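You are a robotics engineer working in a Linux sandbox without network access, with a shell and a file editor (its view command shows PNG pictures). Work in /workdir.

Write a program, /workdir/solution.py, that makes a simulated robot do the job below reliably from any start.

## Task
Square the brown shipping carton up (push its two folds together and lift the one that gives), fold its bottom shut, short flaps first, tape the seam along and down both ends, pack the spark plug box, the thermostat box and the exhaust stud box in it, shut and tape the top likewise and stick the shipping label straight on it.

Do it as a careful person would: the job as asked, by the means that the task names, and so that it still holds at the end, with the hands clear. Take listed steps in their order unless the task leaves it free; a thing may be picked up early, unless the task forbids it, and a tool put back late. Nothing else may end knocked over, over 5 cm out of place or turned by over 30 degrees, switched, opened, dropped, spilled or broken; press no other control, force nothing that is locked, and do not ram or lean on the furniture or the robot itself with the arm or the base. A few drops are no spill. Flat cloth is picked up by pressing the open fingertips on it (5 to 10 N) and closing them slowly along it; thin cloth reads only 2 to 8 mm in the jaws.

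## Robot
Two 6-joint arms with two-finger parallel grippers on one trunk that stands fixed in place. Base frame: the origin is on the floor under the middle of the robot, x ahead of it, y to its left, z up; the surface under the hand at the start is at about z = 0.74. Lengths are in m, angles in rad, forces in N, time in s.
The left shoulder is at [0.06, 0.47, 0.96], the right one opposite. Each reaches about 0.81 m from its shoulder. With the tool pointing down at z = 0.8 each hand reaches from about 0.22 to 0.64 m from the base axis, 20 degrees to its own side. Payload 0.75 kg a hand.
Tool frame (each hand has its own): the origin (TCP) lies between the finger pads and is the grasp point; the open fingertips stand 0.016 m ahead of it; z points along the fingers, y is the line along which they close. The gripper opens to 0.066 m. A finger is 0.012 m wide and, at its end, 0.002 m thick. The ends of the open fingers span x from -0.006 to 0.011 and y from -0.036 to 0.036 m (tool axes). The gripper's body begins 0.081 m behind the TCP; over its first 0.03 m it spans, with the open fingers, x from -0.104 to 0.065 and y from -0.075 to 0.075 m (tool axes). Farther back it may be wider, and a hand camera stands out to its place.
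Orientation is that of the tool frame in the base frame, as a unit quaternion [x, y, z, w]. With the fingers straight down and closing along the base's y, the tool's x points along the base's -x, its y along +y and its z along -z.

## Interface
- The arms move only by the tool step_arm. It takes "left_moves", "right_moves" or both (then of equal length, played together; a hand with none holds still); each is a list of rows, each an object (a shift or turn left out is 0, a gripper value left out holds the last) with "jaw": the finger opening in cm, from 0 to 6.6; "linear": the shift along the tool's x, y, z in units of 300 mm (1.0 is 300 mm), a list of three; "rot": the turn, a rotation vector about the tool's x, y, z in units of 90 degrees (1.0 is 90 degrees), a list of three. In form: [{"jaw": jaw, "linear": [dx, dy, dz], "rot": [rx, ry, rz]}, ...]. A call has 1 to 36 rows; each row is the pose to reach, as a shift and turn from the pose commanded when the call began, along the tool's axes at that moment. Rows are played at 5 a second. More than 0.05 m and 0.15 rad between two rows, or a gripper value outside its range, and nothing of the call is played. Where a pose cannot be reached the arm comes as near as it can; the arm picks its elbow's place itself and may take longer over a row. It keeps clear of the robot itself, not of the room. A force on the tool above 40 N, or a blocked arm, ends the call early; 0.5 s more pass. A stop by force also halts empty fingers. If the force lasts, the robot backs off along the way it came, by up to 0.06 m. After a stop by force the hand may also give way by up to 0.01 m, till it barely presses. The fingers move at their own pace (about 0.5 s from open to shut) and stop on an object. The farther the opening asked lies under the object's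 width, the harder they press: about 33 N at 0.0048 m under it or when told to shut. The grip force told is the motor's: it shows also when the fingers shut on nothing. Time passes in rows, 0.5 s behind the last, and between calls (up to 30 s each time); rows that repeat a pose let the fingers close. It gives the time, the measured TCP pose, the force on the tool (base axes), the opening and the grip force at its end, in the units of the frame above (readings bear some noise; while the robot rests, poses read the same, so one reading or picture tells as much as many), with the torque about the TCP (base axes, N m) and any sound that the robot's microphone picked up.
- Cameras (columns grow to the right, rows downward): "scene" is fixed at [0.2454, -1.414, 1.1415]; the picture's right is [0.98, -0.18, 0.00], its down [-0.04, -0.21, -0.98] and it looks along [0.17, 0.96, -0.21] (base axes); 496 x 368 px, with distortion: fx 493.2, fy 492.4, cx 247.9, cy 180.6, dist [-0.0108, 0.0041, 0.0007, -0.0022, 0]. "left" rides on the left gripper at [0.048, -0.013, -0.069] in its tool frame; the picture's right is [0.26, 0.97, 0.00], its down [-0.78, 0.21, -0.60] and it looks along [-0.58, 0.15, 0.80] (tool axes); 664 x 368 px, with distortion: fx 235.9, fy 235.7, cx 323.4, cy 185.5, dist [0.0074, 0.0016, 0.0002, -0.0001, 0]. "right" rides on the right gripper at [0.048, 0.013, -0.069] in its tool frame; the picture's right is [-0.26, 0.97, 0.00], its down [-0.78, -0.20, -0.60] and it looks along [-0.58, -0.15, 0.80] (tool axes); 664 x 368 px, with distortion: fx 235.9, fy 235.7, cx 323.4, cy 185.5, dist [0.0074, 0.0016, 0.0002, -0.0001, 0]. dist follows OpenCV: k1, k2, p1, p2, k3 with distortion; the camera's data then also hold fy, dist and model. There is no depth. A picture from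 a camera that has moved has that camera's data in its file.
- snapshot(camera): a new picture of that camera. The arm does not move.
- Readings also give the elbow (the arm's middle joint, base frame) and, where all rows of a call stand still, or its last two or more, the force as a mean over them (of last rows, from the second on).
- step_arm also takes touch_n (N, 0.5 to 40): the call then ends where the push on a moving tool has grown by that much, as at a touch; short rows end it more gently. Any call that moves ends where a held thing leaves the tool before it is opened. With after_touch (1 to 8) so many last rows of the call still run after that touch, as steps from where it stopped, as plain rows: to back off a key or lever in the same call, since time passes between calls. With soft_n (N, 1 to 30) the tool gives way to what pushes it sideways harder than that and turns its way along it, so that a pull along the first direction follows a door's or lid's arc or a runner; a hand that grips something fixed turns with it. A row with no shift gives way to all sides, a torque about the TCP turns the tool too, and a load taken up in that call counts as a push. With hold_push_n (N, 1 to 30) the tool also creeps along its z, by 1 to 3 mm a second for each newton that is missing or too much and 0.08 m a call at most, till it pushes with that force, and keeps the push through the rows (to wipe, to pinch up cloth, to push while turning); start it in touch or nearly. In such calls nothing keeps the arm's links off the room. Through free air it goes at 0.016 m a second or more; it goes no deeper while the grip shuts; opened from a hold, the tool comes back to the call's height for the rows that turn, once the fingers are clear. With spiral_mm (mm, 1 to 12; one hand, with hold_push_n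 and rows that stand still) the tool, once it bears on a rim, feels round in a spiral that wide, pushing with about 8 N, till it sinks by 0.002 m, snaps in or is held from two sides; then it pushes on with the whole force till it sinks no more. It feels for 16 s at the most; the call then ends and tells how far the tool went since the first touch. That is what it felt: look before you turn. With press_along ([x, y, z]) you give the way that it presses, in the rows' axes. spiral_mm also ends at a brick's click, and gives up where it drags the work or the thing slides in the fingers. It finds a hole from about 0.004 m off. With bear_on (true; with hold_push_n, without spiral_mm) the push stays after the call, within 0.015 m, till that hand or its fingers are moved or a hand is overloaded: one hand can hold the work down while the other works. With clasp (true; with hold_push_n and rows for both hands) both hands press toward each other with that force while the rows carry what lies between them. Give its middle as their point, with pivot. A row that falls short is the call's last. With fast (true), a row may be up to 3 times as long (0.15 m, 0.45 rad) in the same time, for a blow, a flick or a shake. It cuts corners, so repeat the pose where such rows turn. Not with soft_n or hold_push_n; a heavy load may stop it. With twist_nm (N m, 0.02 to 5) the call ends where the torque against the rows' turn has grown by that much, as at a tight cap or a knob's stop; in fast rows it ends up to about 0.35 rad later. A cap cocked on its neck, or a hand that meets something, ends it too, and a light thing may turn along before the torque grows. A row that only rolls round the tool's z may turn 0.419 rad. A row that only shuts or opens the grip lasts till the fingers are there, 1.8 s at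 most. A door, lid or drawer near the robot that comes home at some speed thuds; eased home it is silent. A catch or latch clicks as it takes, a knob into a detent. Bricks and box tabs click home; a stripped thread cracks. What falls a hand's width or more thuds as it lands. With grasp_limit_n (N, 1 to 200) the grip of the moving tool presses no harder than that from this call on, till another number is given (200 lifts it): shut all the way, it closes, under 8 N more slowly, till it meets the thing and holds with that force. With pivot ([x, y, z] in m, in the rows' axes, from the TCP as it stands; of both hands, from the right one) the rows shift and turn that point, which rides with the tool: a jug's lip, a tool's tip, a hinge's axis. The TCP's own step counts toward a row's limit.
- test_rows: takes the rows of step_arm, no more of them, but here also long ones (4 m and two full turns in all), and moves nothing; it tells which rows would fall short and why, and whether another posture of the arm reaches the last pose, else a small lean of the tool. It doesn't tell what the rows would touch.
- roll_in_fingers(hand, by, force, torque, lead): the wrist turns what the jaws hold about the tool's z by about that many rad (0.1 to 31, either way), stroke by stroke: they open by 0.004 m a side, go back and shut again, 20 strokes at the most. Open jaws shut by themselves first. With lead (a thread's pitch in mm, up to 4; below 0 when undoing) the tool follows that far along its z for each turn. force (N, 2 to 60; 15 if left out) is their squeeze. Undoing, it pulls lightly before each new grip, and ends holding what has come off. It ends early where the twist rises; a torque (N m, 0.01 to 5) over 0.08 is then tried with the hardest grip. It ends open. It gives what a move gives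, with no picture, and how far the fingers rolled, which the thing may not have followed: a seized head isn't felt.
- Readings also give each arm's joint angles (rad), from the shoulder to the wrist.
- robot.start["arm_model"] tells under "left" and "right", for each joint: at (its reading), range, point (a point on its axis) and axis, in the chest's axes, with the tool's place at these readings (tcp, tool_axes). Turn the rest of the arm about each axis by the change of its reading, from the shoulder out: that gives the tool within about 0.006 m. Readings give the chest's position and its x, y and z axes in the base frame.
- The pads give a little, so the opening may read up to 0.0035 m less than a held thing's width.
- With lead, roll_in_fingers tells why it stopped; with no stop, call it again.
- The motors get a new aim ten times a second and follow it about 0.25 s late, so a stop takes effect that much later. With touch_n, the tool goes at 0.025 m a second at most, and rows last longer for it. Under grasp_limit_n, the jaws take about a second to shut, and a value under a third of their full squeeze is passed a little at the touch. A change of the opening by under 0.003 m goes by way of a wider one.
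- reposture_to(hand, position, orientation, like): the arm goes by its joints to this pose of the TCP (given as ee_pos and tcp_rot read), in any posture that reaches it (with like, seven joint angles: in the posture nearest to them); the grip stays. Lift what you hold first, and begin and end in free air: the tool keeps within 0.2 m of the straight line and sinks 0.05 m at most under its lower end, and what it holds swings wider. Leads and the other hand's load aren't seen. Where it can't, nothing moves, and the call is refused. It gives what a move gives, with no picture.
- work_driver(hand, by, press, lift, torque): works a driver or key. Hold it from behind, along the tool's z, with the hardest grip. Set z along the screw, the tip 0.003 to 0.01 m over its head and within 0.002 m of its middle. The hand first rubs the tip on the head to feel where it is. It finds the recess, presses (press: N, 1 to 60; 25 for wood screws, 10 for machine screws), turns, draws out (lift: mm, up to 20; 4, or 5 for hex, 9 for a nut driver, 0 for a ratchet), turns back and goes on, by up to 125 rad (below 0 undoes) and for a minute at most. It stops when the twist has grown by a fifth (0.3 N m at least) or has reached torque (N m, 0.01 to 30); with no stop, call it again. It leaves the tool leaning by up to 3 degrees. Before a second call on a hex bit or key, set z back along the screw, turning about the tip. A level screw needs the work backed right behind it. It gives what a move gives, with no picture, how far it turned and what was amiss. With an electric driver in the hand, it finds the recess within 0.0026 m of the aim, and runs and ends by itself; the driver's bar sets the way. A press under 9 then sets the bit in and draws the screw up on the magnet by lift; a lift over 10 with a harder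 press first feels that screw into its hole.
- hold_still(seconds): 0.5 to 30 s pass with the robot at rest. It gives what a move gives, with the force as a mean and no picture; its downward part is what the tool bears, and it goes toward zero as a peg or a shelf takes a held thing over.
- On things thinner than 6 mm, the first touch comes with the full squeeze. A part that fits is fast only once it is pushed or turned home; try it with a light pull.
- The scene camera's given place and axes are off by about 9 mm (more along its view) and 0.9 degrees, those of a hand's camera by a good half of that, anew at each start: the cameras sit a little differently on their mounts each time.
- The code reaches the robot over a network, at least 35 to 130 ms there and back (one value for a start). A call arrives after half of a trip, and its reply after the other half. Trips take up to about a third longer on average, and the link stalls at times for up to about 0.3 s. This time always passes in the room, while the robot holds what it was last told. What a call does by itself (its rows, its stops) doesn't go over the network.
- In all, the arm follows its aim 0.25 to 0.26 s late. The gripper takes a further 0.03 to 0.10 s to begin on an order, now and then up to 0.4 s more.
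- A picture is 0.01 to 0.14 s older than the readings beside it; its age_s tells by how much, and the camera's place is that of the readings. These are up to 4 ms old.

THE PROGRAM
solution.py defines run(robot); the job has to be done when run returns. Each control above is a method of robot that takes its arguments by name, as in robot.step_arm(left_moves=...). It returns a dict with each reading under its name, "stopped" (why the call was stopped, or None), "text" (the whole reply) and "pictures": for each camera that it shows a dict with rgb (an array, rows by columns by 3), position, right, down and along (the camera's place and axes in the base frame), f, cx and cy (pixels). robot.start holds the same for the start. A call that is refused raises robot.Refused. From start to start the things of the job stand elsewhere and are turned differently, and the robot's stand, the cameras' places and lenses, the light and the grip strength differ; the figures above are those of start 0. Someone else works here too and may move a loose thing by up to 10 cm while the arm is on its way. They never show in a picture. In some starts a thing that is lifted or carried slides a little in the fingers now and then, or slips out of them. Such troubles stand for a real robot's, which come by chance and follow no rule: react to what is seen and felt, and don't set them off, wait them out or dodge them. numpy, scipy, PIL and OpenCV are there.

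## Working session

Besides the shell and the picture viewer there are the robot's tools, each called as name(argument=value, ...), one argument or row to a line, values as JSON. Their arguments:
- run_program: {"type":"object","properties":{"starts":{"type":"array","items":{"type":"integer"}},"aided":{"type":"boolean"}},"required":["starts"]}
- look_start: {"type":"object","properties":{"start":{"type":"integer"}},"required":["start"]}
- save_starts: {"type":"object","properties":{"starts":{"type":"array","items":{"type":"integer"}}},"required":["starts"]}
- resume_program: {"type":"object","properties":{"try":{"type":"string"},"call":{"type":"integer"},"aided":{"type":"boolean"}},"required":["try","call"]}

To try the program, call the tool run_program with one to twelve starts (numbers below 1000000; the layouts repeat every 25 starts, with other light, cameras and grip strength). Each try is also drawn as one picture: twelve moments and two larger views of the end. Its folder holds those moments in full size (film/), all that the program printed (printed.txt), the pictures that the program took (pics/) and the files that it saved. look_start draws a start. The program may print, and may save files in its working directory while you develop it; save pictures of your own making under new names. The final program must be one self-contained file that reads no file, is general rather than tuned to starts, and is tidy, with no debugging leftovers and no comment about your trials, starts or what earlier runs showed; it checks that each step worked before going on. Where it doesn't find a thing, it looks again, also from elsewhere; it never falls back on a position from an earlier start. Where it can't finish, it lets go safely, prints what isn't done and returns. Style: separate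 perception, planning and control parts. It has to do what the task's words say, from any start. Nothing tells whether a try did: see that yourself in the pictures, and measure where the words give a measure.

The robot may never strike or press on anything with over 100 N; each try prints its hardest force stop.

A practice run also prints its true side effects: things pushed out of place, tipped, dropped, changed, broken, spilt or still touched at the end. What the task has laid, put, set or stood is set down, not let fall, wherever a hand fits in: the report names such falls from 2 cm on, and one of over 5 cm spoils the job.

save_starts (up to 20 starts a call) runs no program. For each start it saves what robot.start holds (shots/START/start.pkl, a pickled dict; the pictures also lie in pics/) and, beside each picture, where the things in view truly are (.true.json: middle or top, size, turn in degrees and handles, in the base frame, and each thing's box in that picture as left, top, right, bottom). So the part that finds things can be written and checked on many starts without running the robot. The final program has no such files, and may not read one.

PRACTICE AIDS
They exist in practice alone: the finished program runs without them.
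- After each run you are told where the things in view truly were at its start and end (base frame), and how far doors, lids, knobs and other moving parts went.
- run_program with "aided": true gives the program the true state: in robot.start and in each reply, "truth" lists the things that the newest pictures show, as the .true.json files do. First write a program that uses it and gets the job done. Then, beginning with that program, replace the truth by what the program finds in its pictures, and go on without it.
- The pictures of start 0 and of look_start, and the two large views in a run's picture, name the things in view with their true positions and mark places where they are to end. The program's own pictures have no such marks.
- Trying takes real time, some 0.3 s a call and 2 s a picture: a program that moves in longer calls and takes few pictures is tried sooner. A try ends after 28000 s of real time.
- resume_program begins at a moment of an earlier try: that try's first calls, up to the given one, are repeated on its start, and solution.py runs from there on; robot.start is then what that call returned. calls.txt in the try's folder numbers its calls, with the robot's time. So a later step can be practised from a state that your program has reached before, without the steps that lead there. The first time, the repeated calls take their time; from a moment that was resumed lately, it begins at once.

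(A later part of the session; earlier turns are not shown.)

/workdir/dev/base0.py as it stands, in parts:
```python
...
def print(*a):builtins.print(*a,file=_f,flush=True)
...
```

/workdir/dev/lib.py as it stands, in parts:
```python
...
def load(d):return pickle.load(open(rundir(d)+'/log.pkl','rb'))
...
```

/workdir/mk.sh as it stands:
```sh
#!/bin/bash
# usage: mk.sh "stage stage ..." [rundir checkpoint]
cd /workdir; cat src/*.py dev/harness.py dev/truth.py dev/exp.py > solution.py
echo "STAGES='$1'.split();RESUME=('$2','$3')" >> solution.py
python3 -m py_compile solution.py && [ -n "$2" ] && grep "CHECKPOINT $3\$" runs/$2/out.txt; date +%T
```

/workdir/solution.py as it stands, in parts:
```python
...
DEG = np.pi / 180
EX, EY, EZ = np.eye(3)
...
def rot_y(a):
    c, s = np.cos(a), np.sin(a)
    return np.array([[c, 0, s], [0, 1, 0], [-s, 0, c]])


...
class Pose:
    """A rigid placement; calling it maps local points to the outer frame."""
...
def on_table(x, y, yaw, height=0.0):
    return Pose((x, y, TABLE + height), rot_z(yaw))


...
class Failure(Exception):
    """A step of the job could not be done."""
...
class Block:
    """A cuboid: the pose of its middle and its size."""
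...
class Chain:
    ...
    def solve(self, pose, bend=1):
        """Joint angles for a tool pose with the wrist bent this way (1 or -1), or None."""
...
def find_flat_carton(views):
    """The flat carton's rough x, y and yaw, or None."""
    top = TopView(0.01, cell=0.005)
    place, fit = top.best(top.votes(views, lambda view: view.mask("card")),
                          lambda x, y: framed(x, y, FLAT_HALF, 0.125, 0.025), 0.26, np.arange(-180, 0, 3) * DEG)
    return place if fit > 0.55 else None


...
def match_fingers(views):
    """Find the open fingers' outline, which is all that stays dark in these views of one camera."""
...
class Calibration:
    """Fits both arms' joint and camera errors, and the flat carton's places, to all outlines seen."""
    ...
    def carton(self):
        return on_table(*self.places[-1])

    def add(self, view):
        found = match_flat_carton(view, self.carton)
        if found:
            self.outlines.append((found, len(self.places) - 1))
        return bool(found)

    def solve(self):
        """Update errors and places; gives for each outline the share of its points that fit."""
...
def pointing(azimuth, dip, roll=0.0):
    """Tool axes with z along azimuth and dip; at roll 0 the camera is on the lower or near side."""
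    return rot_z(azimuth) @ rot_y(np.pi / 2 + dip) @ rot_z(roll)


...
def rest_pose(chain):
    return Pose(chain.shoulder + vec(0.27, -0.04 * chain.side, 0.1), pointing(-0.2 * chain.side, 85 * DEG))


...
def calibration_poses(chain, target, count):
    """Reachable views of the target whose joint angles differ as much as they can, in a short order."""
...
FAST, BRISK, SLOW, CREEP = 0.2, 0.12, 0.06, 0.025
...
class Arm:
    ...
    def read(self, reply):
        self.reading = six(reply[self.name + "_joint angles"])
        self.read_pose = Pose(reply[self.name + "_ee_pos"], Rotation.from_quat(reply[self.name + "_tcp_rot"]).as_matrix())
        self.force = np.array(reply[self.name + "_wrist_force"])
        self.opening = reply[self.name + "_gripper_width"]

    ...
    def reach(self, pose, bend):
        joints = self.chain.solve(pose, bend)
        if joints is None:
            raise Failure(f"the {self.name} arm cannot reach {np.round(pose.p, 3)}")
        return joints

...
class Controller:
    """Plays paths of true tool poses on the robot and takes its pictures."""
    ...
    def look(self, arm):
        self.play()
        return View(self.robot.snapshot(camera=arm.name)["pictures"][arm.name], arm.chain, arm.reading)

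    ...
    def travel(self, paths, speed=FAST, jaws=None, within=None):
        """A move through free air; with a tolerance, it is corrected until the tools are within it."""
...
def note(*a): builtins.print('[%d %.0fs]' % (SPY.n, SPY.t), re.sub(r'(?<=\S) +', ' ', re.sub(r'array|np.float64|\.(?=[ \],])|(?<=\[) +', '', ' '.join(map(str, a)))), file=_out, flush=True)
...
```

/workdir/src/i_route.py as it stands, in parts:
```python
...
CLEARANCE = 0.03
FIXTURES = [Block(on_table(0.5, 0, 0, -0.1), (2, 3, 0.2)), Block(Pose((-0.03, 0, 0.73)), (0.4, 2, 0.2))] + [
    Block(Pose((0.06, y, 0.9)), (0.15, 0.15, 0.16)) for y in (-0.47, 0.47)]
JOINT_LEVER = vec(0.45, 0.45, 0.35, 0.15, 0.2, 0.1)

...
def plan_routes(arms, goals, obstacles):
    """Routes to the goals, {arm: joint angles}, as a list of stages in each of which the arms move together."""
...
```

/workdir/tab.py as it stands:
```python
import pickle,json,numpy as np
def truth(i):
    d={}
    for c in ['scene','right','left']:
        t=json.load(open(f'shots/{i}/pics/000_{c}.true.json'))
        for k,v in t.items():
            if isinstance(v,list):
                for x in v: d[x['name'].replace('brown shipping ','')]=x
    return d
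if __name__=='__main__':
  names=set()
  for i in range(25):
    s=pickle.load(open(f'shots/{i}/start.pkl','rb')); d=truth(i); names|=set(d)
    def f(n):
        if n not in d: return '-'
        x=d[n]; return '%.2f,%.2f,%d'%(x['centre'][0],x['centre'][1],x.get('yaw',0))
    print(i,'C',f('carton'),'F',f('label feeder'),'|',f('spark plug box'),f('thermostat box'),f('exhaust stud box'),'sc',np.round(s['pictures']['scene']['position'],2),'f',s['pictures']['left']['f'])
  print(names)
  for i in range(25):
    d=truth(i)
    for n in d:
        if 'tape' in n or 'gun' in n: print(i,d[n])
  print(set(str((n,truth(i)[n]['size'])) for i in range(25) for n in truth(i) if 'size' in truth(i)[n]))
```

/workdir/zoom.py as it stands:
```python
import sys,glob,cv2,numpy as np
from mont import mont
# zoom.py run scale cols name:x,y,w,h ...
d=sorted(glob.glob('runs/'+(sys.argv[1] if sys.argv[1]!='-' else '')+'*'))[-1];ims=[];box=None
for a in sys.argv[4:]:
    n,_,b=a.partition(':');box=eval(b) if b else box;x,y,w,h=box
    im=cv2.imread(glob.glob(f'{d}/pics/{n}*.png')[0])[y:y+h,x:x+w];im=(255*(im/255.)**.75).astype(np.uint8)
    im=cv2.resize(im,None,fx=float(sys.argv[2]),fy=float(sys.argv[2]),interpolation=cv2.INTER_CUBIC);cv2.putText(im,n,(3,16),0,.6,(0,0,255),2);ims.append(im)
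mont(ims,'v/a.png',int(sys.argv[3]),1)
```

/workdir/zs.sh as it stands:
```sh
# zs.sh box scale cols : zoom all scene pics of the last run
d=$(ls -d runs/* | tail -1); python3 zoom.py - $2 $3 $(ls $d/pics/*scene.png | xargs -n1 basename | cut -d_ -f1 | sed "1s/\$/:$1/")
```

resume_program(
  try="040_start14",
  call=388,
  aided=true,
)

```text
start 14: the program ran to its end; ended at 829 s after 148 calls; force stops 0; side effects: none; picture: runs/042_start14/film.png
truly, at the start (base frame, m): brown shipping carton middle [0.38, -0.102, 0.742], turned -72.0 degrees; spark plug box middle [0.412, 0.134, 0.76], turned -172.0 degrees; brown shipping carton inside top [0.338, -0.117, 0.818], turned -72.0 degrees; thermostat box middle [0.337, 0.244, 0.76], turned -13.0 degrees; exhaust stud box middle [0.561, 0.061, 0.755], turned 36.0 degrees; shipping label middle [0.55, 0.197, 0.815], turned -88.0 degrees; brown shipping carton left wall middle [0.369, -0.069, 0.748], turned to 2.0 degrees (shut 90.0, open 0.0); brown shipping carton left bottom flap middle [0.288, -0.096, 0.748], turned to 0.0 degrees (shut 90.0, open 0.0); brown shipping carton front bottom flap middle [0.296, -0.131, 0.742], turned to 0.0 degrees (shut 90.0, open 0.0); brown shipping carton left top flap middle [0.449, -0.042, 0.748], turned to 0.0 degrees (shut 90.0, open 0.0); brown shipping carton front top flap middle [0.464, -0.074, 0.742], turned to 0.0 degrees (shut 90.0, open 0.0); brown shipping carton back wall middle [0.427, -0.245, 0.751], turned to 178.0 degrees (shut 90.0, open 0.0); brown shipping carton back bottom flap middle [0.343, -0.273, 0.751], turned to 0.0 degrees (shut 90.0, open 0.0); brown shipping carton back top flap middle [0.512, -0.216, 0.751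], turned to 0.0 degrees (shut 90.0, open 0.0); brown shipping carton right wall middle [0.439, -0.278, 0.744], turned to 2.0 degrees (shut 90.0, open 0.0); brown shipping carton right bottom flap middle [0.358, -0.305, 0.744], turned to -0.0 degrees (shut 90.0, open 0.0)
truly, at the end (base frame, m): brown shipping carton middle [0.424, -0.124, 0.792], turned -58.0 degrees; shipping label middle [0.388, -0.151, 0.845], turned -148.0 degrees; brown shipping carton left top flap middle [0.32, -0.103, 0.839], turned to 90.0 degrees (shut 90.0, open 0.0); brown shipping carton right top flap middle [0.397, -0.228, 0.839], turned to 90.0 degrees (shut 90.0, open 0.0); brown shipping carton front top flap middle [0.391, -0.144, 0.843], turned to 90.3 degrees (shut 90.0, open 0.0); brown shipping carton right wall middle [0.417, -0.26, 0.792], turned to 89.5 degrees (shut 90.0, open 0.0); brown shipping carton back top flap middle [0.326, -0.186, 0.843], turned to 90.0 degrees (shut 90.0, open 0.0); brown shipping carton back wall middle [0.294, -0.206, 0.792], turned to 90.5 degrees (shut 90.0, open 0.0); brown shipping carton back bottom flap middle [0.326, -0.186, 0.742], turned to 90.0 degrees (shut 90.0, open 0.0); red tape gun middle [0.414, -0.484, 0.769], turned 10.0 degrees; leaflet middle [0.745, -0.161, 0.873], turned -92.0 degrees; label feeder middle [0.583, 0.198, 0.777], turned -88.0 degrees
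truly, parts that move: brown shipping carton left wall turns from 90 (shut) to 0 (open) degrees: 2 at the start, 2 to 89.6 on the way, 89.5 at the end; brown shipping carton left bottom flap turns from 90 (shut) to 0 (open) degrees: 0 at the start, 0 to 89.9 on the way, 89.7 at the end; brown shipping carton front bottom flap turns from 90 (shut) to 0 (open) degrees: 0 at the start, 0 to 90.2 on the way, 90 at the end; brown shipping carton left top flap turns from 90 (shut) to 0 (open) degrees: 0 at the start, 0 to 151.2 on the way, 90 at the end; brown shipping carton front top flap turns from 90 (shut) to 0 (open) degrees: 0 at the start, -51.4 to 90.3 on the way, 90.3 at the end; brown shipping carton back wall turns from 90 (shut) to 0 (open) degrees: 178 at the start, 90.4 to 178 on the way, 90.5 at the end; brown shipping carton back bottom flap turns from 90 (shut) to 0 (open) degrees: 0 at the start, 0 to 90 on the way, 90 at the end; brown shipping carton back top flap turns from 90 (shut) to 0 (open) degrees: 0 at the start, -54.9 to 90.3 on the way, 90 at the end
ck toB 399
ck gunpick 421
ck tapeA 456
ck tapeB 466
ck tapeC 470
ck ends 486
ck label1 504
ck label2 536
```

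```bash
cd /workdir; cat $(ls -d runs/*|tail -1)/out.txt|cut -c1-130|grep -v -E "cpu|name|over|rv"; ./zs.sh 60,80,330,230 .8 6
```

```text
[399 624s] CHECKPOINT toB
[420 654s] near K [1 -0 -0] true [157 10 -54] lean [16 3] Fr [-4 2 -10]
[421 655s] CHECKPOINT gunpick
[432 669s] held K [0 -0 -0] true [156 15 -48] lean [16 4] Fr [-1 7 -7]
[435 673s] ready K [0 -0 -0] true [132 0 -65] lean [16 0] Fr [-2 2 -7]
[436 675s] (0.1, -0.056, 13) K [-2 1 -0] true [123 -4 -57] lean [16 0] Fr [7 3 -11]
[437 681s] !! heard rip, rip, rip
[437 681s] (0.1, -0.003, 13) K [-2 1 -0] true [119 -2 1] lean [17 1] Fr [6 2 -10]
[438 682s] (0.105, 0.012, 15) K [-2 1 -0] true [108 -2 11] lean [15 1] Fr [2 3 -14]
[439 683s] (0.1, 0.018, 15) K [-2 1 -0] true [106 -3 17] lean [16 1] Fr [1 3 -14]
[440 685s] (0.09, 0.014, 15) K [-2 1 -0] true [95 -7 10] lean [16 -0] Fr [2 1 3]
[441 687s] (0.085, -0.005, 15) K [-2 1 -0] true [91 -0 8] lean [16 1] Fr [-1 1 15]
[442 691s] !! heard rip, rip
[442 691s] (0.01, -0.006, 15) K [-2 1 -0] true [22 0 8] lean [17 0] Fr [9 -10 7]
[451 703s] side K [-3 1 -0] true [20 0 8] lean [17 -0] Fr [5 -5 5]
[453 706s] !! heard rip, rip
[453 706s] (-0.04, -0.006, 28) K [-3 1 -0] true [-26 2 9] lean [31 -0] Fr [11 -8 4]
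[454 708s] !! heard rip, rip
[454 708s] (-0.09, -0.006, 50) K [-3 1 -0] true [-77 -4 9] lean [55 -1] Fr [16 -9 2]
[456 710s] CHECKPOINT tapeA
[457 712s] !! heard rip
[457 712s] (-0.115, -0.006, 57) K [-3 1 -0] true [-103 -5 8] lean [62 -2] Fr [19 -10 2]
[458 714s] (-0.126, 0, 60) K [-3 1 -0] true [-127 -7 -8] lean [59 -2] Fr [23 -11 -3]
[459 716s] !! heard rip
[459 716s] (-0.116, -0.006, 63) K [-3 1 -0] true [-126 -7 -19] lean [60 -1] Fr [-8 3 1]
[460 718s] !! heard rip
[460 718s] (-0.106, -0.012, 65) K [-2 1 -0] true [-126 -10 -34] lean [58 -1] Fr [-10 1 1]
[461 719s] !! heard rip
[461 719s] (-0.106, -0.024, 66) K [-2 1 -0] true [-127 -10 -45] lean [59 -2] Fr [11 -9 0]
[462 720s] !! heard snap, rip
[462 720s] (-0.106, -0.036, 66) K [-2 1 -0] true [-127 -10 -58] lean [59 -2] Fr [-9 1 2]
[464 722s] !! heard rip
[464 722s] (-0.106, -0.048, 66) K [-2 1 -1] true [-125 -10 -69] lean [59 -2] Fr [-7 1 1]
[466 723s] CHECKPOINT tapeB
[467 726s] (-0.106, -0.05, 58) K [-2 1 -1] true [-127 -4 -54] lean [51 -1] Fr [-22 10 -11]
[468 728s] !! heard snap
[468 728s] (-0.106, -0.052, 50) K [-2 1 -1] true [-128 -6 -56] lean [43 -1] Fr [-23 13 -10]
[469 731s] (-0.106, -0.055, 42) K [-2 1 -1] true [-131 -4 -56] lean [35 -1] Fr [-20 9 -8]
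[470 734s] (-0.16, -0.06, 42) K [-2 1 -1] true [-175 -5 -74] lean [36 -2] Fr [20 -10 -2]
[470 734s] CHECKPOINT tapeC
[476 761s] down r tip [0.387 -0.509 0.75 ] err [3.5 -2.2 2.8] F [-5.7 0.4 7.9] w 0.0218
[486 774s] CHECKPOINT ends
[496 784s] 0.0004
[504 794s] CHECKPOINT label1
[516 808s] touch [9 -4 20] -0.5548106268655175 27 [0.844, 0.888] [101 1 83] [-14 -4.7 -1.1] [-0 0.0002 -0.0002]
[518 811s] low [2 -7 5] -0.5548106268655175 0 [0.844, 0.857] [101 2 83] [-11.2 -4.8 -1.5] [-0.001 0.0012 -0.0002]
[522 814s] pressed [2 -7 5] -0.5548106268655175 0 [0.844, 0.857] [34 1 3] [4.6 0.9 10.5] [-0.001 0.0012 -0.0002]
[524 816s] wiped [2 -7 5] -0.5548106268655175 0 [0.844, 0.857] [11 1 3] [15 7.6 -3.4] [-0.001 0.0012 -0.0002]
[526 818s] open [2 -6 3] -0.5548106268655175 0 [0.844, 0.853] [11 1 4] [13.2 6.8 -2.9] [-0.0013 0.0014 -0.0002]
[528 820s] out [1 -7 -0] -0.5548106268655175 0 [0.844, 0.847] [10 0 4] [12.3 6 -3.8] [-0.0013 0.0014 -0.0002]
[530 822s] away [1 -7 -0] -0.5548106268655175 0 [0.844, 0.847] [10 -0 4] [11.4 5.4 -3 ] [-0.0013 0.0014 -0.0002]
[532 826s] wiped [-1 -6 -1] 0.4451893731344825 0 [0.844, 0.845] [-40 3 4] [-9.3 -9.3 4.7] [-0.0018 0.0035 -0.0002]
[535 828s] done [-1 -6 -1] 0.4451893731344825 0 [0.844, 0.845] [98 1 85] [-18.5 -4.9 -3.1] [-0.0018 0.0035 -0.0002]
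[536 829s] CHECKPOINT label2
```

View /workdir/v/a.png

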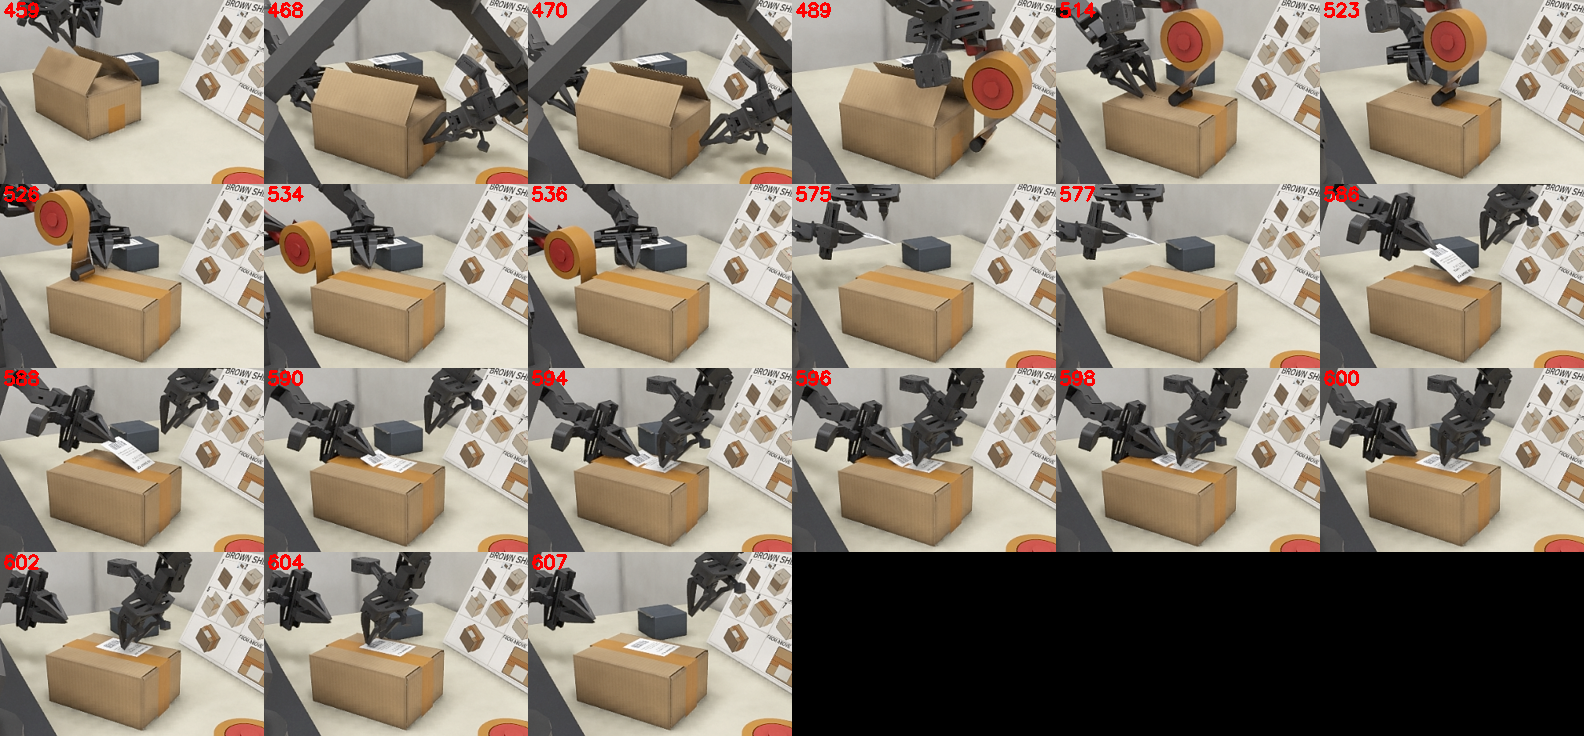

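```bash
cd /workdir && cp dev/exp.py dev/old3.py && cat src/c_view.py src/d_calib.py src/e_things.py
```

```text
# =============================================================================
# Perception: pictures, colours and edges
# =============================================================================

# Log colour ratios (red/green, blue/green) beside the table's: hue, its tolerance, least and most strength.
COLOURS = {"card": (-52, 17, 0.17, 0.43), "tape": (-55, 16, 0.47, 1.6), "red": (-2, 16, 0.45, 2.0),
           "yellow": (-84, 10, 0.55, 2.5), "green": (-155, 22, 0.3, 2.0), "blue": (134, 14, 0.42, 2.0)}


def square(size):
    return np.ones((size, size), np.uint8)


def opened(mask, size):
    return cv2.morphologyEx(mask.astype(np.uint8), cv2.MORPH_OPEN, square(size)) > 0


def closed(mask, size):
    return cv2.morphologyEx(mask.astype(np.uint8), cv2.MORPH_CLOSE, square(size)) > 0


def grown(mask, size):
    return cv2.dilate(mask.astype(np.uint8), square(size)) > 0


def sample(image, pixels):
    """Interpolated values at pixels (..., 2); 0 outside the picture."""
    grid = np.clip(pixels, -9, 9999).astype(np.float32).reshape(len(pixels), -1, 2)
    values = cv2.remap(np.asarray(image, np.float32), grid, None, cv2.INTER_LINEAR)
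    return values.reshape(pixels.shape[:-1] + image.shape[2:])


class View:
    """A hand camera's picture with the joint readings that place it."""

    def __init__(self, picture, chain, reading):
        self.chain, self.reading = chain, reading
        self.rgb = cv2.GaussianBlur(picture["rgb"].astype(np.float32), (0, 0), 0.7)
        self.focal = vec(picture["f"], picture.get("fy", picture["f"]))
        self.centre = vec(picture["cx"], picture["cy"])
        self.dist = np.array(picture.get("dist", np.zeros(5)), float)
        self.size = vec(*self.rgb.shape[1::-1])
        self.log = np.log(self.rgb + 6)
        if chain.white is None:
            chain.white = self._table_colour()

    @property
    def pose(self):
        return self.chain.camera(self.reading)

    def project(self, points, pose=None):
        X = (pose or self.pose).local(points)
        depth = np.maximum(X[..., 2], 1e-3)
        x, y = np.clip(X[..., 0] / depth, -30, 30), np.clip(X[..., 1] / depth, -30, 30)
        k1, k2, p1, p2, _ = self.dist
        r = np.minimum(x * x + y * y, 4.0)
        gain = 1 + k1 * r + k2 * r * r + 2 * p1 * y + 2 * p2 * x
        return np.stack([x * gain + p2 * r, y * gain + p1 * r], -1) * self.focal + self.centre

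    def rays(self, pixels):
        K = np.array([[self.focal[0], 0, self.centre[0]], [0, self.focal[1], self.centre[1]], [0, 0, 1]])
        flat = cv2.undistortPoints(np.array(pixels, float).reshape(-1, 1, 2), K, self.dist)[:, 0]
        return np.column_stack([flat, np.ones(len(flat))]) @ self.pose.R.T

    def on_plane(self, pixels, point, normal=EZ):
        rays, eye = self.rays(pixels), self.pose.p
        return eye + rays * ((point - eye) @ normal / (rays @ normal))[:, None]

    def shows(self, pixels, border=3):
        return ((pixels > border) & (pixels < self.size - 1 - border)).all(-1)

    def _table_colour(self):
        """The colour ratios of the bright surface straight below the camera."""
        x, y = np.meshgrid(np.arange(0.3, 0.62, 0.005), self.pose.p[1] + np.arange(-0.35, 0.35, 0.005))
        pixels = self.project(np.stack([x, y, 0 * x + TABLE], -1))
        values = sample(self.log, pixels)[self.shows(pixels)]
        low, high = np.percentile(values[:, 1], [75, 95])
        red, green, blue = values[(values[:, 1] >= low) & (values[:, 1] <= high)].T
        return vec(np.median(red - green), np.median(blue - green))

    def chroma(self):
        ratios = self.log[..., [0, 2]] - self.log[..., [1]] - self.chain.white.astype(np.float32)
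        return cv2.GaussianBlur(ratios, (0, 0), 0.8)

    def mask(self, colour):
        hue, tolerance, least, most = COLOURS[colour]
        a, b = np.moveaxis(self.chroma(), -1, 0)
        strength = np.hypot(a, b)
        return ((np.abs(wrap(np.arctan2(b, a) - hue * DEG)) < tolerance * DEG) & (strength > least)
                & (strength < most) & (self.rgb.max(2) > 45))

    def robot_mask(self):
        """Wide, dark and colourless patches: the robot's own parts."""
        grey = np.linalg.norm(cv2.GaussianBlur(self.chroma(), (0, 0), 1.5) - vec(-0.04, 0.12), axis=2) < 0.17
        dark = opened(grey & (self.rgb[..., 1] < 0.42 * np.percentile(self.rgb[..., 1], 90)), 7)
        return grown(dark, 7)

    def normals(self, points, tangents, pose=None):
        """Pixels of edge points and the unit normals to the right of the edges' run."""
        pixels = self.project(points, pose)
        run = self.project(points + 1e-3 * tangents, pose) - pixels
        run /= np.linalg.norm(run, axis=1, keepdims=True) + 1e-9
        return pixels, np.column_stack([run[:, 1], -run[:, 0]])


def edge_points(segments, spacing):
    """Points along segments, with the segments' directions."""
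    points, tangents = [], []
    for a, b in np.array(segments, float):
        count = max(2, int(np.linalg.norm(b - a) / spacing))
        points.append(a + np.outer((np.arange(count) + 0.5) / count, b - a))
        tangents.append(np.tile(unit(b - a), (count, 1)))
    return np.vstack(points), np.vstack(tangents)


def find_steps(image, pixels, normals, reach):
    """Along each normal, the place within reach where the image rises most, and that rise."""
    spans = (2, 4) if reach < 8 else (4, 8, 12)
    offsets = np.arange(-reach - 3, reach + 3.1, 0.25)
    profile = sample(image, pixels[:, None] + normals[:, None] * offsets[:, None])
    end = len(offsets) - 12
    rise = np.mean([profile[:, 12 + k:end + k] - profile[:, 12 - k:end - k] for k in spans], 0)
    best = (rise * (1 - 0.25 * np.abs(offsets[12:end]) / reach)).argmax(1)
    return pixels + normals * offsets[12 + best][:, None], rise[np.arange(len(best)), best]


def robust_fit(misfit, start, expected, spread, scale):
    """Parameters that minimise a misfit with outliers, each held near its expected value."""
    def residuals(x):
        e = misfit(x) / scale
        return np.concatenate([np.sign(e) * np.sqrt(np.log1p(e * e)) * 0.5, (x - expected) / spread])
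    return least_squares(residuals, start, x_scale=spread, max_nfev=12).x


class TopView:
    """Pictures laid onto a level plane, as a map whose rows run along x and columns along y."""

    def __init__(self, height, cell=0.004, x=(0.1, 0.9), y=(-0.9, 0.7)):
        self.cell = cell
        gx, gy = np.meshgrid(np.arange(*x, cell), np.arange(*y, cell), indexing="ij")
        self.points = np.stack([gx, gy, 0 * gx + TABLE + height], -1)

    def votes(self, views, mask_of):
        """+1 where the views that see a cell all show the mask there, -1 where none does, 0 unseen."""
        total, seen = 0.0, 0.0
        for view in views:
            pixels = view.project(self.points)
            clear = sample(~view.robot_mask(), pixels)
            total = total + clear * (2 * sample(mask_of(view), pixels) - 1)
            seen = seen + clear
        return (total / np.maximum(seen, 1)).astype(np.float32)

    def best(self, votes, weight_of, radius, yaws):
        """The place where a pattern, given as a weight of its own x and y, fits best, and the fit (to 1)."""
        cells = int(radius / self.cell)
        dx, dy = np.mgrid[-cells:cells + 1, -cells:cells + 1] * self.cell
        found = []
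        for yaw in yaws:
            c, s = np.cos(yaw), np.sin(yaw)
            pattern = weight_of(c * dx + s * dy, c * dy - s * dx).astype(np.float32)
            fit = cv2.filter2D(votes, -1, pattern / np.abs(pattern).sum(), borderType=cv2.BORDER_CONSTANT)
            at = np.unravel_index(fit.argmax(), fit.shape)
            found.append((float(fit[at]), *self.points[at][:2], yaw))
        fit, *place = max(found)
        return vec(*place), fit


def framed(x, y, half_x, half_y, rim):
    """Weight 1 in a rectangle and -1 in a rim round it."""
    inner = (np.abs(x) < half_x) & (np.abs(y) < half_y)
    return 2.0 * inner - ((np.abs(x) < half_x + rim) & (np.abs(y) < half_y + rim))


# =============================================================================
# Perception: the flat carton, and the arms' calibration on it
# =============================================================================
# The flat carton's frame: origin in its middle on the table, x from the low fold to the raised one.

FLAT_HALF = (LENGTH + WIDTH) / 2
FLAT_TOP = 2 * BOARD + WIDTH * np.sin(2 * DEG)
ERROR_SPREAD = np.concatenate([vec(0.7, 0.4, 0.4, 2, 2, 3) * DEG, [0.004, 0.004, 0.006], [0.005] * 3])


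def flat_outline():
    """Edge points of the flat carton's upper layer, their directions, and which of them line a slot."""
    low, high, crease = -FLAT_HALF, FLAT_HALF, WIDTH - FLAT_HALF
    short, long = SHORT_CREASE + FLAP, LONG_CREASE + FLAP
    runs = [[(low + 0.001, 0), (low + 0.001, 0.045)], [(high - 0.001, 0.049), (high - 0.001, 0)],
            [(low + SLOT, 0.05), (low + SLOT, short), (crease - SLOT, short), (crease - SLOT, 0.056)],
            [(crease + SLOT, 0.056), (crease + SLOT, long), (high - SLOT, long), (high - SLOT, 0.054)]]
    runs += [[(x, -y) for x, y in run[::-1]] for run in runs]
    runs = [[(x, y, np.interp(x, [low, crease], [2 * BOARD, FLAT_TOP])) for x, y in run] for run in runs]
    points, tangents = edge_points([pair for run in runs for pair in zip(run, run[1:])], 0.007)
    return points, tangents, (np.abs(points[:, 0] - crease) < 0.004) & (np.abs(tangents[:, 1]) > 0.9)


def finger_outline():
    """Edge points of the open fingers that the hand's camera sees against the room, in the tool frame."""
    sides = [[(-0.0186, 0.0368, -0.039), (-0.0017, 0.0328, 0.014)], [(0.0004, 0.0327, 0.016), (0.007, 0.0327, 0.016)]]
    sides += [[(x, -y, z) for x, y, z in side[::-1]] for side in sides]
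    parts = [edge_points([side], spacing) for side, spacing in zip(sides, [0.003, 0.0008] * 2)]
    return np.vstack([p for p, _ in parts]), np.vstack([t for _, t in parts])


def find_flat_carton(views):
    """The flat carton's rough x, y and yaw, or None."""
    top = TopView(0.01, cell=0.005)
    place, fit = top.best(top.votes(views, lambda view: view.mask("card")),
                          lambda x, y: framed(x, y, FLAT_HALF, 0.125, 0.025), 0.26, np.arange(-180, 0, 3) * DEG)
    return place if fit > 0.55 else None


class Matches:
    """Model points with the edges found for them in one view."""

    def __init__(self, view, points, pixels, normals):
        self.view, self.points, self.pixels, self.normals = view, points, pixels, normals

    def misfit(self, camera):
        """Distances in pixels, for a camera pose given in the points' frame."""
        return ((self.view.project(self.points, camera) - self.pixels) * self.normals).sum(1)


def match_flat_carton(view, carton):
    """Follow the flat carton's outline in one view, from a rough pose; None if too little of it shows."""
    points, tangents, slot = flat_outline()
    camera = carton.inverse() @ view.pose
    card, hidden = view.mask("card"), view.robot_mask()
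    x, y = np.meshgrid(np.arange(-0.21, 0.211, 0.01), np.arange(-0.15, 0.151, 0.01))
    grid, weight = np.stack([x, y, 0 * x + 0.01], -1), framed(x, y, FLAT_HALF, 0.125, 1)
    votes = cv2.blur((2.0 * card - 1).astype(np.float32) * ~hidden, (5, 5))
    tries = [Pose((dx, dy, 0), rot_z(turn)) @ camera for dx in np.arange(-0.04, 0.041, 0.008)
             for dy in np.arange(-0.04, 0.041, 0.008) for turn in np.arange(-8, 9, 4) * DEG]
    camera = max(tries, key=lambda c: (sample(votes, view.project(grid, c)) * weight).sum())
    inside = view.project(grid[weight > 0], camera)
    inside = inside[sample(card, inside) > 0.9]
    if len(inside) < 300:
        return None
    colour = np.median(sample(view.rgb, inside), 0)
    unlike = np.minimum(np.linalg.norm(view.rgb - colour, axis=2) / np.linalg.norm(colour), 0.4)
    for reach in (20, 12, 7, 4, 3):
        pixels, normals = view.normals(points, tangents, camera)
        pixels, rise = find_steps(unlike, pixels, normals, reach)
        good = (rise > 0.08) & view.shows(pixels, 5) & (sample(hidden, pixels) == 0) & (~slot | (reach < 5))
        found = Matches(view, points[good], pixels[good], normals[good])
        e = robust_fit(lambda e: found.misfit(Pose(e[:3], rot(e[3:])) @ camera), np.zeros(6), 0,
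                       vec(0.01, 0.01, 0.005, 0.02, 0.02, 0.03), max(0.5, reach / 6))
        camera = Pose(e[:3], rot(e[3:])) @ camera
    return found if (np.abs(found.misfit(camera)) < 1).sum() > 75 else None


def match_fingers(views):
    """Find the open fingers' outline, which is all that stays dark in these views of one camera."""
    view, chain = views[0], views[0].chain
    points, tangents = finger_outline()
    bright = np.mean([v.rgb[..., 1] for v in views], 0)
    shifts = np.mgrid[-15:16:1.5, -12:13:1.5, -21:22:1.5].reshape(3, -1).T * 1e-3
    nominal = CAMERA_MOUNT[chain.name]
    _, normals = view.normals(points, tangents, nominal)
    pixels, level = view.project(points - shifts[:, None], nominal), np.log(bright + 20)
    contrast = (sample(level, pixels + 3 * normals) - sample(level, pixels - 3 * normals)) * view.shows(pixels, 5)
    errors = np.concatenate([np.zeros(6), shifts[contrast.sum(1).argmax()], np.zeros(3)])
    for reach in (6, 3):
        pixels, normals = view.normals(points, tangents, chain.mount(errors))
        pixels, rise = find_steps(bright, pixels, normals, reach)
        good = (rise > 5) & view.shows(pixels, 7)
        found = Matches(view, points[good], pixels[good], normals[good])
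        errors = robust_fit(lambda e: found.misfit(chain.mount(e)), errors, 0, ERROR_SPREAD, 0.5)
    return found


class Calibration:
    """Fits both arms' joint and camera errors, and the flat carton's places, to all outlines seen."""

    def __init__(self, chains):
        self.chains = chains
        self.places = []
        self.outlines = []
        self.fingers = []

    @property
    def carton(self):
        return on_table(*self.places[-1])

    def add(self, view):
        found = match_flat_carton(view, self.carton)
        if found:
            self.outlines.append((found, len(self.places) - 1))
        return bool(found)

    def solve(self):
        """Update errors and places; gives for each outline the share of its points that fit."""
        def misfits(x):
            errors = {chain: x[12 * i:12 * i + 12] for i, chain in enumerate(self.chains)}
            cartons = [on_table(*place).inverse() for place in x[24:].reshape(-1, 3)]
            return ([m.misfit(cartons[k] @ m.view.chain.camera(m.view.reading, errors[m.view.chain]))
                     for m, k in self.outlines]
                    + [m.misfit(m.view.chain.mount(errors[m.view.chain])) for m in self.fingers])

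        x = np.concatenate([chain.errors for chain in self.chains] + self.places)
        expected = np.concatenate([np.zeros(24)] + self.places)
        spread = np.concatenate([ERROR_SPREAD] * 2 + [vec(0.05, 0.05, 0.2)] * len(self.places))
        for scale in (6.0, 1.5, 0.8):
            x = robust_fit(lambda x: np.concatenate(misfits(x)), x, expected, spread, scale)
        for i, chain in enumerate(self.chains):
            chain.errors = x[12 * i:12 * i + 12]
        self.places = list(x[24:].reshape(-1, 3))
        return np.array([np.mean(np.abs(e) < 1.5) for e in misfits(x)[:len(self.outlines)]])


# =============================================================================
# Perception: the goods
# =============================================================================

GOODS = {"spark plug box": ("yellow", vec(0.048, 0.092, 0.04)), "thermostat box": ("green", vec(0.056, 0.07, 0.04)),
         "exhaust stud box": ("blue", vec(0.045, 0.075, 0.03))}
COMPASS = np.array([direction(a)[:2] for a in np.arange(0, 360, 10) * DEG])


def standing(place, size):
    return Block(on_table(*place, size[2] / 2), size)


class Silhouette:
    """How far a convex patch extends in each direction of a picture, where nothing cuts it off."""

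    def __init__(self, view, mask, hidden):
        self.view, self.camera = view, view.pose
        pixels = cv2.convexHull(cv2.findNonZero(mask.astype(np.uint8)))[:, 0].astype(float)
        ends = pixels[(pixels @ COMPASS.T).argmax(0)]
        self.extent = (ends * COMPASS).sum(1)
        self.whole = view.shows(ends, 2) & (sample(hidden, ends) == 0)
        self.middle = ends.mean(0)

    def misfit(self, points):
        beyond = (self.view.project(points, self.camera) @ COMPASS.T).max(0) - self.extent
        return np.where(self.whole, beyond, np.minimum(beyond, 0))


def patch(view, mask, height, span, least):
    """The largest piece of a mask that lies on the table, with the pieces within span of it; None if small."""
    count, labels, stats, middles = cv2.connectedComponentsWithStats(opened(mask, 3).astype(np.uint8))
    if count < 2:
        return None
    places = view.on_plane(middles[1:], (TABLE + height) * EZ)
    depth = view.pose.local(places)[:, 2]
    area = stats[1:, cv2.CC_STAT_AREA] * (depth / view.focal[0]) ** 2
    area *= (depth > 0) & (depth < 0.7) & (places[:, 0] > 0.12) & (places[:, 0] < 0.9)
    near = (np.linalg.norm(places - places[area.argmax()], axis=1) < span) & (area > 0.08 * area.max())
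    return np.isin(labels, 1 + np.flatnonzero(near)) if area[near].sum() > least else None


def fit_silhouettes(silhouettes, points_at, starts):
    """The x, y and yaw at which a convex thing fills its silhouettes best, and the mean misfit in pixels."""
    def misfit(place):
        return np.concatenate([s.misfit(points_at(place)) for s in silhouettes])
    fits = [least_squares(misfit, start, loss="soft_l1", x_scale=(0.01, 0.01, 0.2), max_nfev=15) for start in starts]
    best = min(fits, key=lambda fit: fit.cost)
    return best.x, np.abs(best.fun).sum() / max(1, sum(s.whole.sum() for s in silhouettes))


def find_goods(name, views):
    """One of the small boxes as a Block, on whichever face it lies, or None."""
    colour, size = GOODS[name]
    silhouettes = []
    for view in views:
        mask = patch(view, view.mask(colour), size[2] * 0.7, size[1], 0.0008)
        if mask is not None:
            others = np.any([view.mask(c) for c in COLOURS if c != colour], 0)
            silhouettes.append(Silhouette(view, mask, grown(view.robot_mask() | opened(others, 5), 7)))
    silhouettes = [s for s in silhouettes if s.whole.mean() > 0.6]
    if not silhouettes:
        return None
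    x, y, _ = np.median([s.view.on_plane([s.middle], (TABLE + 0.02) * EZ)[0] for s in silhouettes], 0)
    found = []
    for handicap, lying in ((0, size), (0.25, size[[2, 1, 0]]), (0.25, size[[2, 0, 1]])):
        place, misfit = fit_silhouettes(silhouettes, lambda place: standing(place, lying).corners,
                                        [(x, y, yaw) for yaw in np.arange(4) * 45 * DEG])
        found.append((misfit + handicap, standing(place, lying)))
    misfit, block = min(found, key=lambda f: f[0])
    block.misfit = misfit, len(silhouettes)
    return block if misfit < 2.5 else None
```

```bash
cd /workdir && python3 tab.py | cut -c1-200; ls runs | tr '\n' ' '
```

```text
0 C 0.44,-0.21,-77 F 0.61,0.01,-63 | 0.34,0.03,40 0.35,0.18,-137 0.53,0.16,66 sc [ 0.25 -1.41  1.14] f 235.9
1 C 0.47,-0.11,-109 F 0.57,0.13,-90 | 0.41,0.09,157 0.31,0.18,69 0.44,0.20,131 sc [-0.23  0.54  1.19] f 235.9
2 C 0.42,-0.08,-101 F 0.66,0.10,-66 | 0.55,0.28,171 0.35,0.17,173 0.49,0.12,145 sc [0.12 0.78 1.17] f 235.9
3 C - F - | 0.47,0.07,150 0.37,0.21,140 0.58,0.05,-68 sc [0.11 1.15 1.08] f 235.9
4 C 0.48,-0.17,-87 F 0.57,0.13,-90 | 0.45,0.23,-10 0.55,-0.02,-78 0.44,0.06,-145 sc [-0.01 -1.18  1.19] f 235.9
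5 C 0.38,-0.13,-70 F - | 0.46,0.07,153 0.30,0.12,37 0.44,0.21,-33 sc [ 0.12 -0.95  1.18] f 235.9
6 C 0.44,-0.25,-129 F 0.58,-0.04,-70 | 0.41,-0.04,-76 0.45,0.09,-90 0.38,0.20,91 sc [-0.01 -0.3   2.11] f 235.9
7 C 0.38,-0.14,-87 F 0.56,0.14,-89 | 0.35,0.10,-70 0.42,0.20,133 0.59,-0.05,-95 sc [-0.06 -0.1   2.07] f 235.9
8 C 0.35,-0.06,-91 F - | 0.33,0.17,22 0.45,0.13,-173 0.45,0.30,-9 sc [ 0.02 -0.84  1.27] f 235.9
9 C - F - | 0.41,0.10,18 0.40,0.28,118 0.50,0.11,32 sc [ 0.37 -0.7   1.56] f 235.9
10 C 0.28,-0.17,-86 F 0.62,0.00,-92 | 0.44,0.00,32 0.35,0.22,39 0.31,0.01,-75 sc [ 0.09 -0.17  1.85] f 235.9
11 C 0.36,-0.14,-63 F - | 0.31,0.11,92 0.37,0.27,39 0.40,0.06,11 sc [ 0.12 -0.86  1.28] f 235.9
12 C 0.34,-0.15,-61 F 0.58,0.16,-89 | 0.56,0.02,13 0.47,0.19,-84 0.41,0.06,167 sc [ 0.09 -0.91  1.1 ] f 235.9
13 C 0.41,-0.11,-58 F - | 0.43,0.26,-136 0.34,0.10,37 0.49,0.10,47 sc [ 0.22 -0.93  1.16] f 235.9
14 C 0.38,-0.10,-72 F - | 0.41,0.13,-172 0.34,0.24,-13 0.56,0.06,36 sc [ 0.07 -0.84  1.13] f 235.9
15 C 0.39,-0.14,-109 F 0.53,0.06,-90 | 0.39,0.22,22 0.29,0.26,175 0.37,0.05,-131 sc [0.09 0.11 1.76] f 235.9
16 C 0.39,-0.14,-95 F 0.57,0.13,-90 | 0.40,0.22,12 0.30,0.08,145 0.45,0.01,71 sc [0.12 0.74 1.26] f 235.9
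17 C 0.51,-0.04,-85 F 0.62,0.22,-93 | 0.31,0.12,139 0.35,0.35,-165 0.47,0.13,-38 sc [ 0.12 -0.75  1.29] f 235.9
18 C 0.39,-0.10,-81 F - | 0.31,0.13,-174 0.46,0.28,-110 0.45,0.12,39 sc [-0.01 -1.24  1.21] f 235.9
19 C 0.38,-0.13,-104 F - | 0.56,-0.03,11 0.33,0.22,-18 0.30,0.05,-148 sc [ 0.1  -0.95  1.1 ] f 235.9
20 C 0.39,-0.12,-90 F 0.57,0.13,-90 | 0.38,0.03,-97 0.31,0.23,28 0.39,0.16,-167 sc [-0.   -0.23  2.11] f 235.9
21 C 0.40,-0.24,-69 F 0.55,0.05,-115 | 0.33,-0.01,-57 0.40,0.11,29 0.36,0.21,84 sc [ 0.09 -0.95  1.05] f 235.9
22 C - F 0.64,0.11,-110 | 0.33,-0.00,-92 0.43,0.04,0 0.33,-0.17,59 sc [ 0.11 -0.97  1.09] f 235.9
23 C - F 0.50,0.33,-68 | 0.36,0.24,179 0.32,0.38,-68 0.47,0.14,150 sc [ 0.32 -0.8   1.25] f 235.9
24 C 0.47,-0.16,-89 F - | 0.37,0.08,50 0.49,0.18,134 0.50,0.05,110 sc [0.06 0.91 1.68] f 235.9
{'carton back wall', 'carton back top flap', 'carton left wall', 'carton right top flap', 'carton back bottom flap', 'spark plug box', 'carton inside', 'carton right bottom flap', 'shipping label', 'c
6 {'name': 'red tape gun', 'centre': [0.404, -0.636, 0.769], 'size': [0.307, 0.125, 0.058], 'yaw': 10.0, 'tilt': 0, 'foot_top_z': [0.74, 0.798], 'handles': [[0.315, -0.669, 0.769]]}
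10 {'name': 'red tape gun', 'centre': [0.404, -0.586, 0.769], 'size': [0.307, 0.125, 0.058], 'yaw': 10.0, 'tilt': 0, 'foot_top_z': [0.74, 0.798], 'handles': [[0.315, -0.619, 0.769]]}
24 {'name': 'red tape gun', 'centre': [0.504, -0.536, 0.769], 'size': [0.307, 0.125, 0.058], 'yaw': 10.0, 'tilt': 0, 'foot_top_z': [0.74, 0.798], 'handles': [[0.415, -0.569, 0.769]]}
{"('exhaust stud box', [0.045, 0.075, 0.03])", "('red tape gun', [0.307, 0.125, 0.058])", "('carton', [0.22, 0.101, 0.004])", "('label feeder', [0.12, 0.118, 0.075])", "('thermostat box', [0.056, 0.07
003_start10 004_start16 004_start20 004_start7 005_start17 006_start14 007_start14 008_start14 009_start14 010_start14 011_start14 012_start14 013_start14 014_start14 015_start14 016_start14 017_start14 018_start14 019_start14 020_start14 021_start14 022_start14 023_start14 024_start14 025_start14 026_start14 027_start14 028_start14 029_start14 030_start14 031_start14 032_start14 033_start14 034_start14 035_start14 036_start14 037_start14 038_start14 039_start14 040_start14 041_start14 042_start14 
```

```bash
cd /workdir && python3 - <<'E'
s=open('src/i_route.py').read()
s=s.replace('''FIXTURES = [Block(on_table(0.5, 0, 0, -0.1), (2, 3, 0.2)), Block(Pose((-0.03, 0, 0.73)), (0.4, 2, 0.2))] + [
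    Block(Pose((0.06, y, 0.9)), (0.15, 0.15, 0.16)) for y in (-0.47, 0.47)]
''','''# The table, the robot's stand, the back of the table (where the leaflet leans) and the arms' feet.
FIXTURES = [Block(on_table(0.5, 0, 0, -0.1), (2, 3, 0.2)), Block(Pose((-0.03, 0, 0.73)), (0.4, 2, 0.2)),
            Block(Pose((0.77, 0, 0.84), rot_y(30 * DEG)), (0.1, 2, 0.32)),
            *(Block(Pose((0.06, y, 0.9)), (0.15, 0.15, 0.16)) for y in (-0.47, 0.47))]
UNSEEN = Block(on_table(0.5, 0, 0, 0.05), (2, 3, 0.1))
''')
open('src/i_route.py','w').write(s)
E
cat > src/p_job.py <<'E'


# =============================================================================
# The job
# =============================================================================

class Job:
    def __init__(self, robot):
        self.control = Controller(robot)
        self.left, self.right = self.arms = self.control.arms
        self.calibration = Calibration([arm.chain for arm in self.arms])
        self.survey = []

    def go(self, goals, speed=FAST, jaws=None, within=None):
        for arm, jaw in (jaws or {}).items():
            arm.jaw = jaw
        for stage in plan_routes(self.arms, {arm: arm.reach(pose, 1) for arm, pose in goals.items()}, FIXTURES + [UNSEEN]):
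            self.control.travel(stage, speed, within=within)

    def calibrate(self):
        control, calibration = self.control, self.calibration
        for y in (0.45, 0.2):
            self.go({arm: Pose((0.34, (y - 0.07 * arm.chain.side) * arm.chain.side, 1.07), pointing(0, 104 * DEG))
                     for arm in self.arms})
            self.survey += [control.look(arm) for arm in self.arms]
        place = find_flat_carton(self.survey[1::2])
        if place is None:
            raise Failure("the flat carton is nowhere to be seen")
        calibration.places.append(place)
        for arm, other in (self.arms, self.arms[::-1]):
            views = []
            for pose in calibration_poses(arm.chain, calibration.carton.p + 0.03 * arm.chain.side * EY, 6):
                self.go({arm: pose, other: rest_pose(other.chain)})
                views.append(control.look(arm))
                calibration.add(views[-1])
            calibration.fingers.append(match_fingers(views))
            self.survey += views
        fits = calibration.solve()
        note("calibration", fits, calibration.places, *[np.r_[a.chain.errors[:6] / DEG, a.chain.errors[6:] * 1e3].round(1) for a in self.arms])
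        self.go({self.left: Pose((0.36, 0.22, 1.0), pointing(-20 * DEG, 100 * DEG)), self.right: Pose((0.38, -0.52, 1.0), pointing(0, 108 * DEG))})
        self.survey += [control.look(arm) for arm in self.arms]
E
echo "" > dev/exp.py; ./mk.sh calibrate
cat > dev/dry0.py <<'E'
import os,sys,pickle
os.makedirs('/tmp/dry',exist_ok=True);os.chdir('/tmp/dry');open('out.txt','w')
G={'__name__':'sol'};exec(compile(open('/workdir/solution.py').read(),'/workdir/solution.py','exec'),G)
import numpy as np
L=[e for e in pickle.load(open(f'/workdir/runs/006_start14/log.pkl','rb')) if e['kind']=='snapshot'];L=L+L
class Fake:
    Refused=RuntimeError
    start=pickle.load(open('/workdir/shots/14/start.pkl','rb'))
    def step_arm(s,**k):return dict(L[0]['state'],pictures={},stopped=None)
    hold_still=reposture_to=step_arm
    def snapshot(s,camera):
        while camera not in L[0]['r']['pictures']:L.pop(0)
        return dict(pictures=L.pop(0)['r']['pictures'])
G['run'](Fake());print(open('out.txt').read()[-600:])
E
python3 dev/dry0.py
```

```text
00:43:16
ck calibrate 34
[30 54s] calibration [0.8857 0.9422 0.9878 0.9694 0.9262 0.6824 0.9935 0.9338 0.947 0.922 0.9735] [([0.405 , -0.1738, -1.2512])] [1.5 0.5 -0.6 -3.6 -0.9 -0.7 -1.1 2.9 1.4 4.2 1.4 -0.4] [0.3 -0.1 0.2 -1.6 -0.6 5 0.3 5.3 9.9 -3.6 5.9 2.6]
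[33 62s] cpu 6.5
[34 3s] CHECKPOINT calibrate
```

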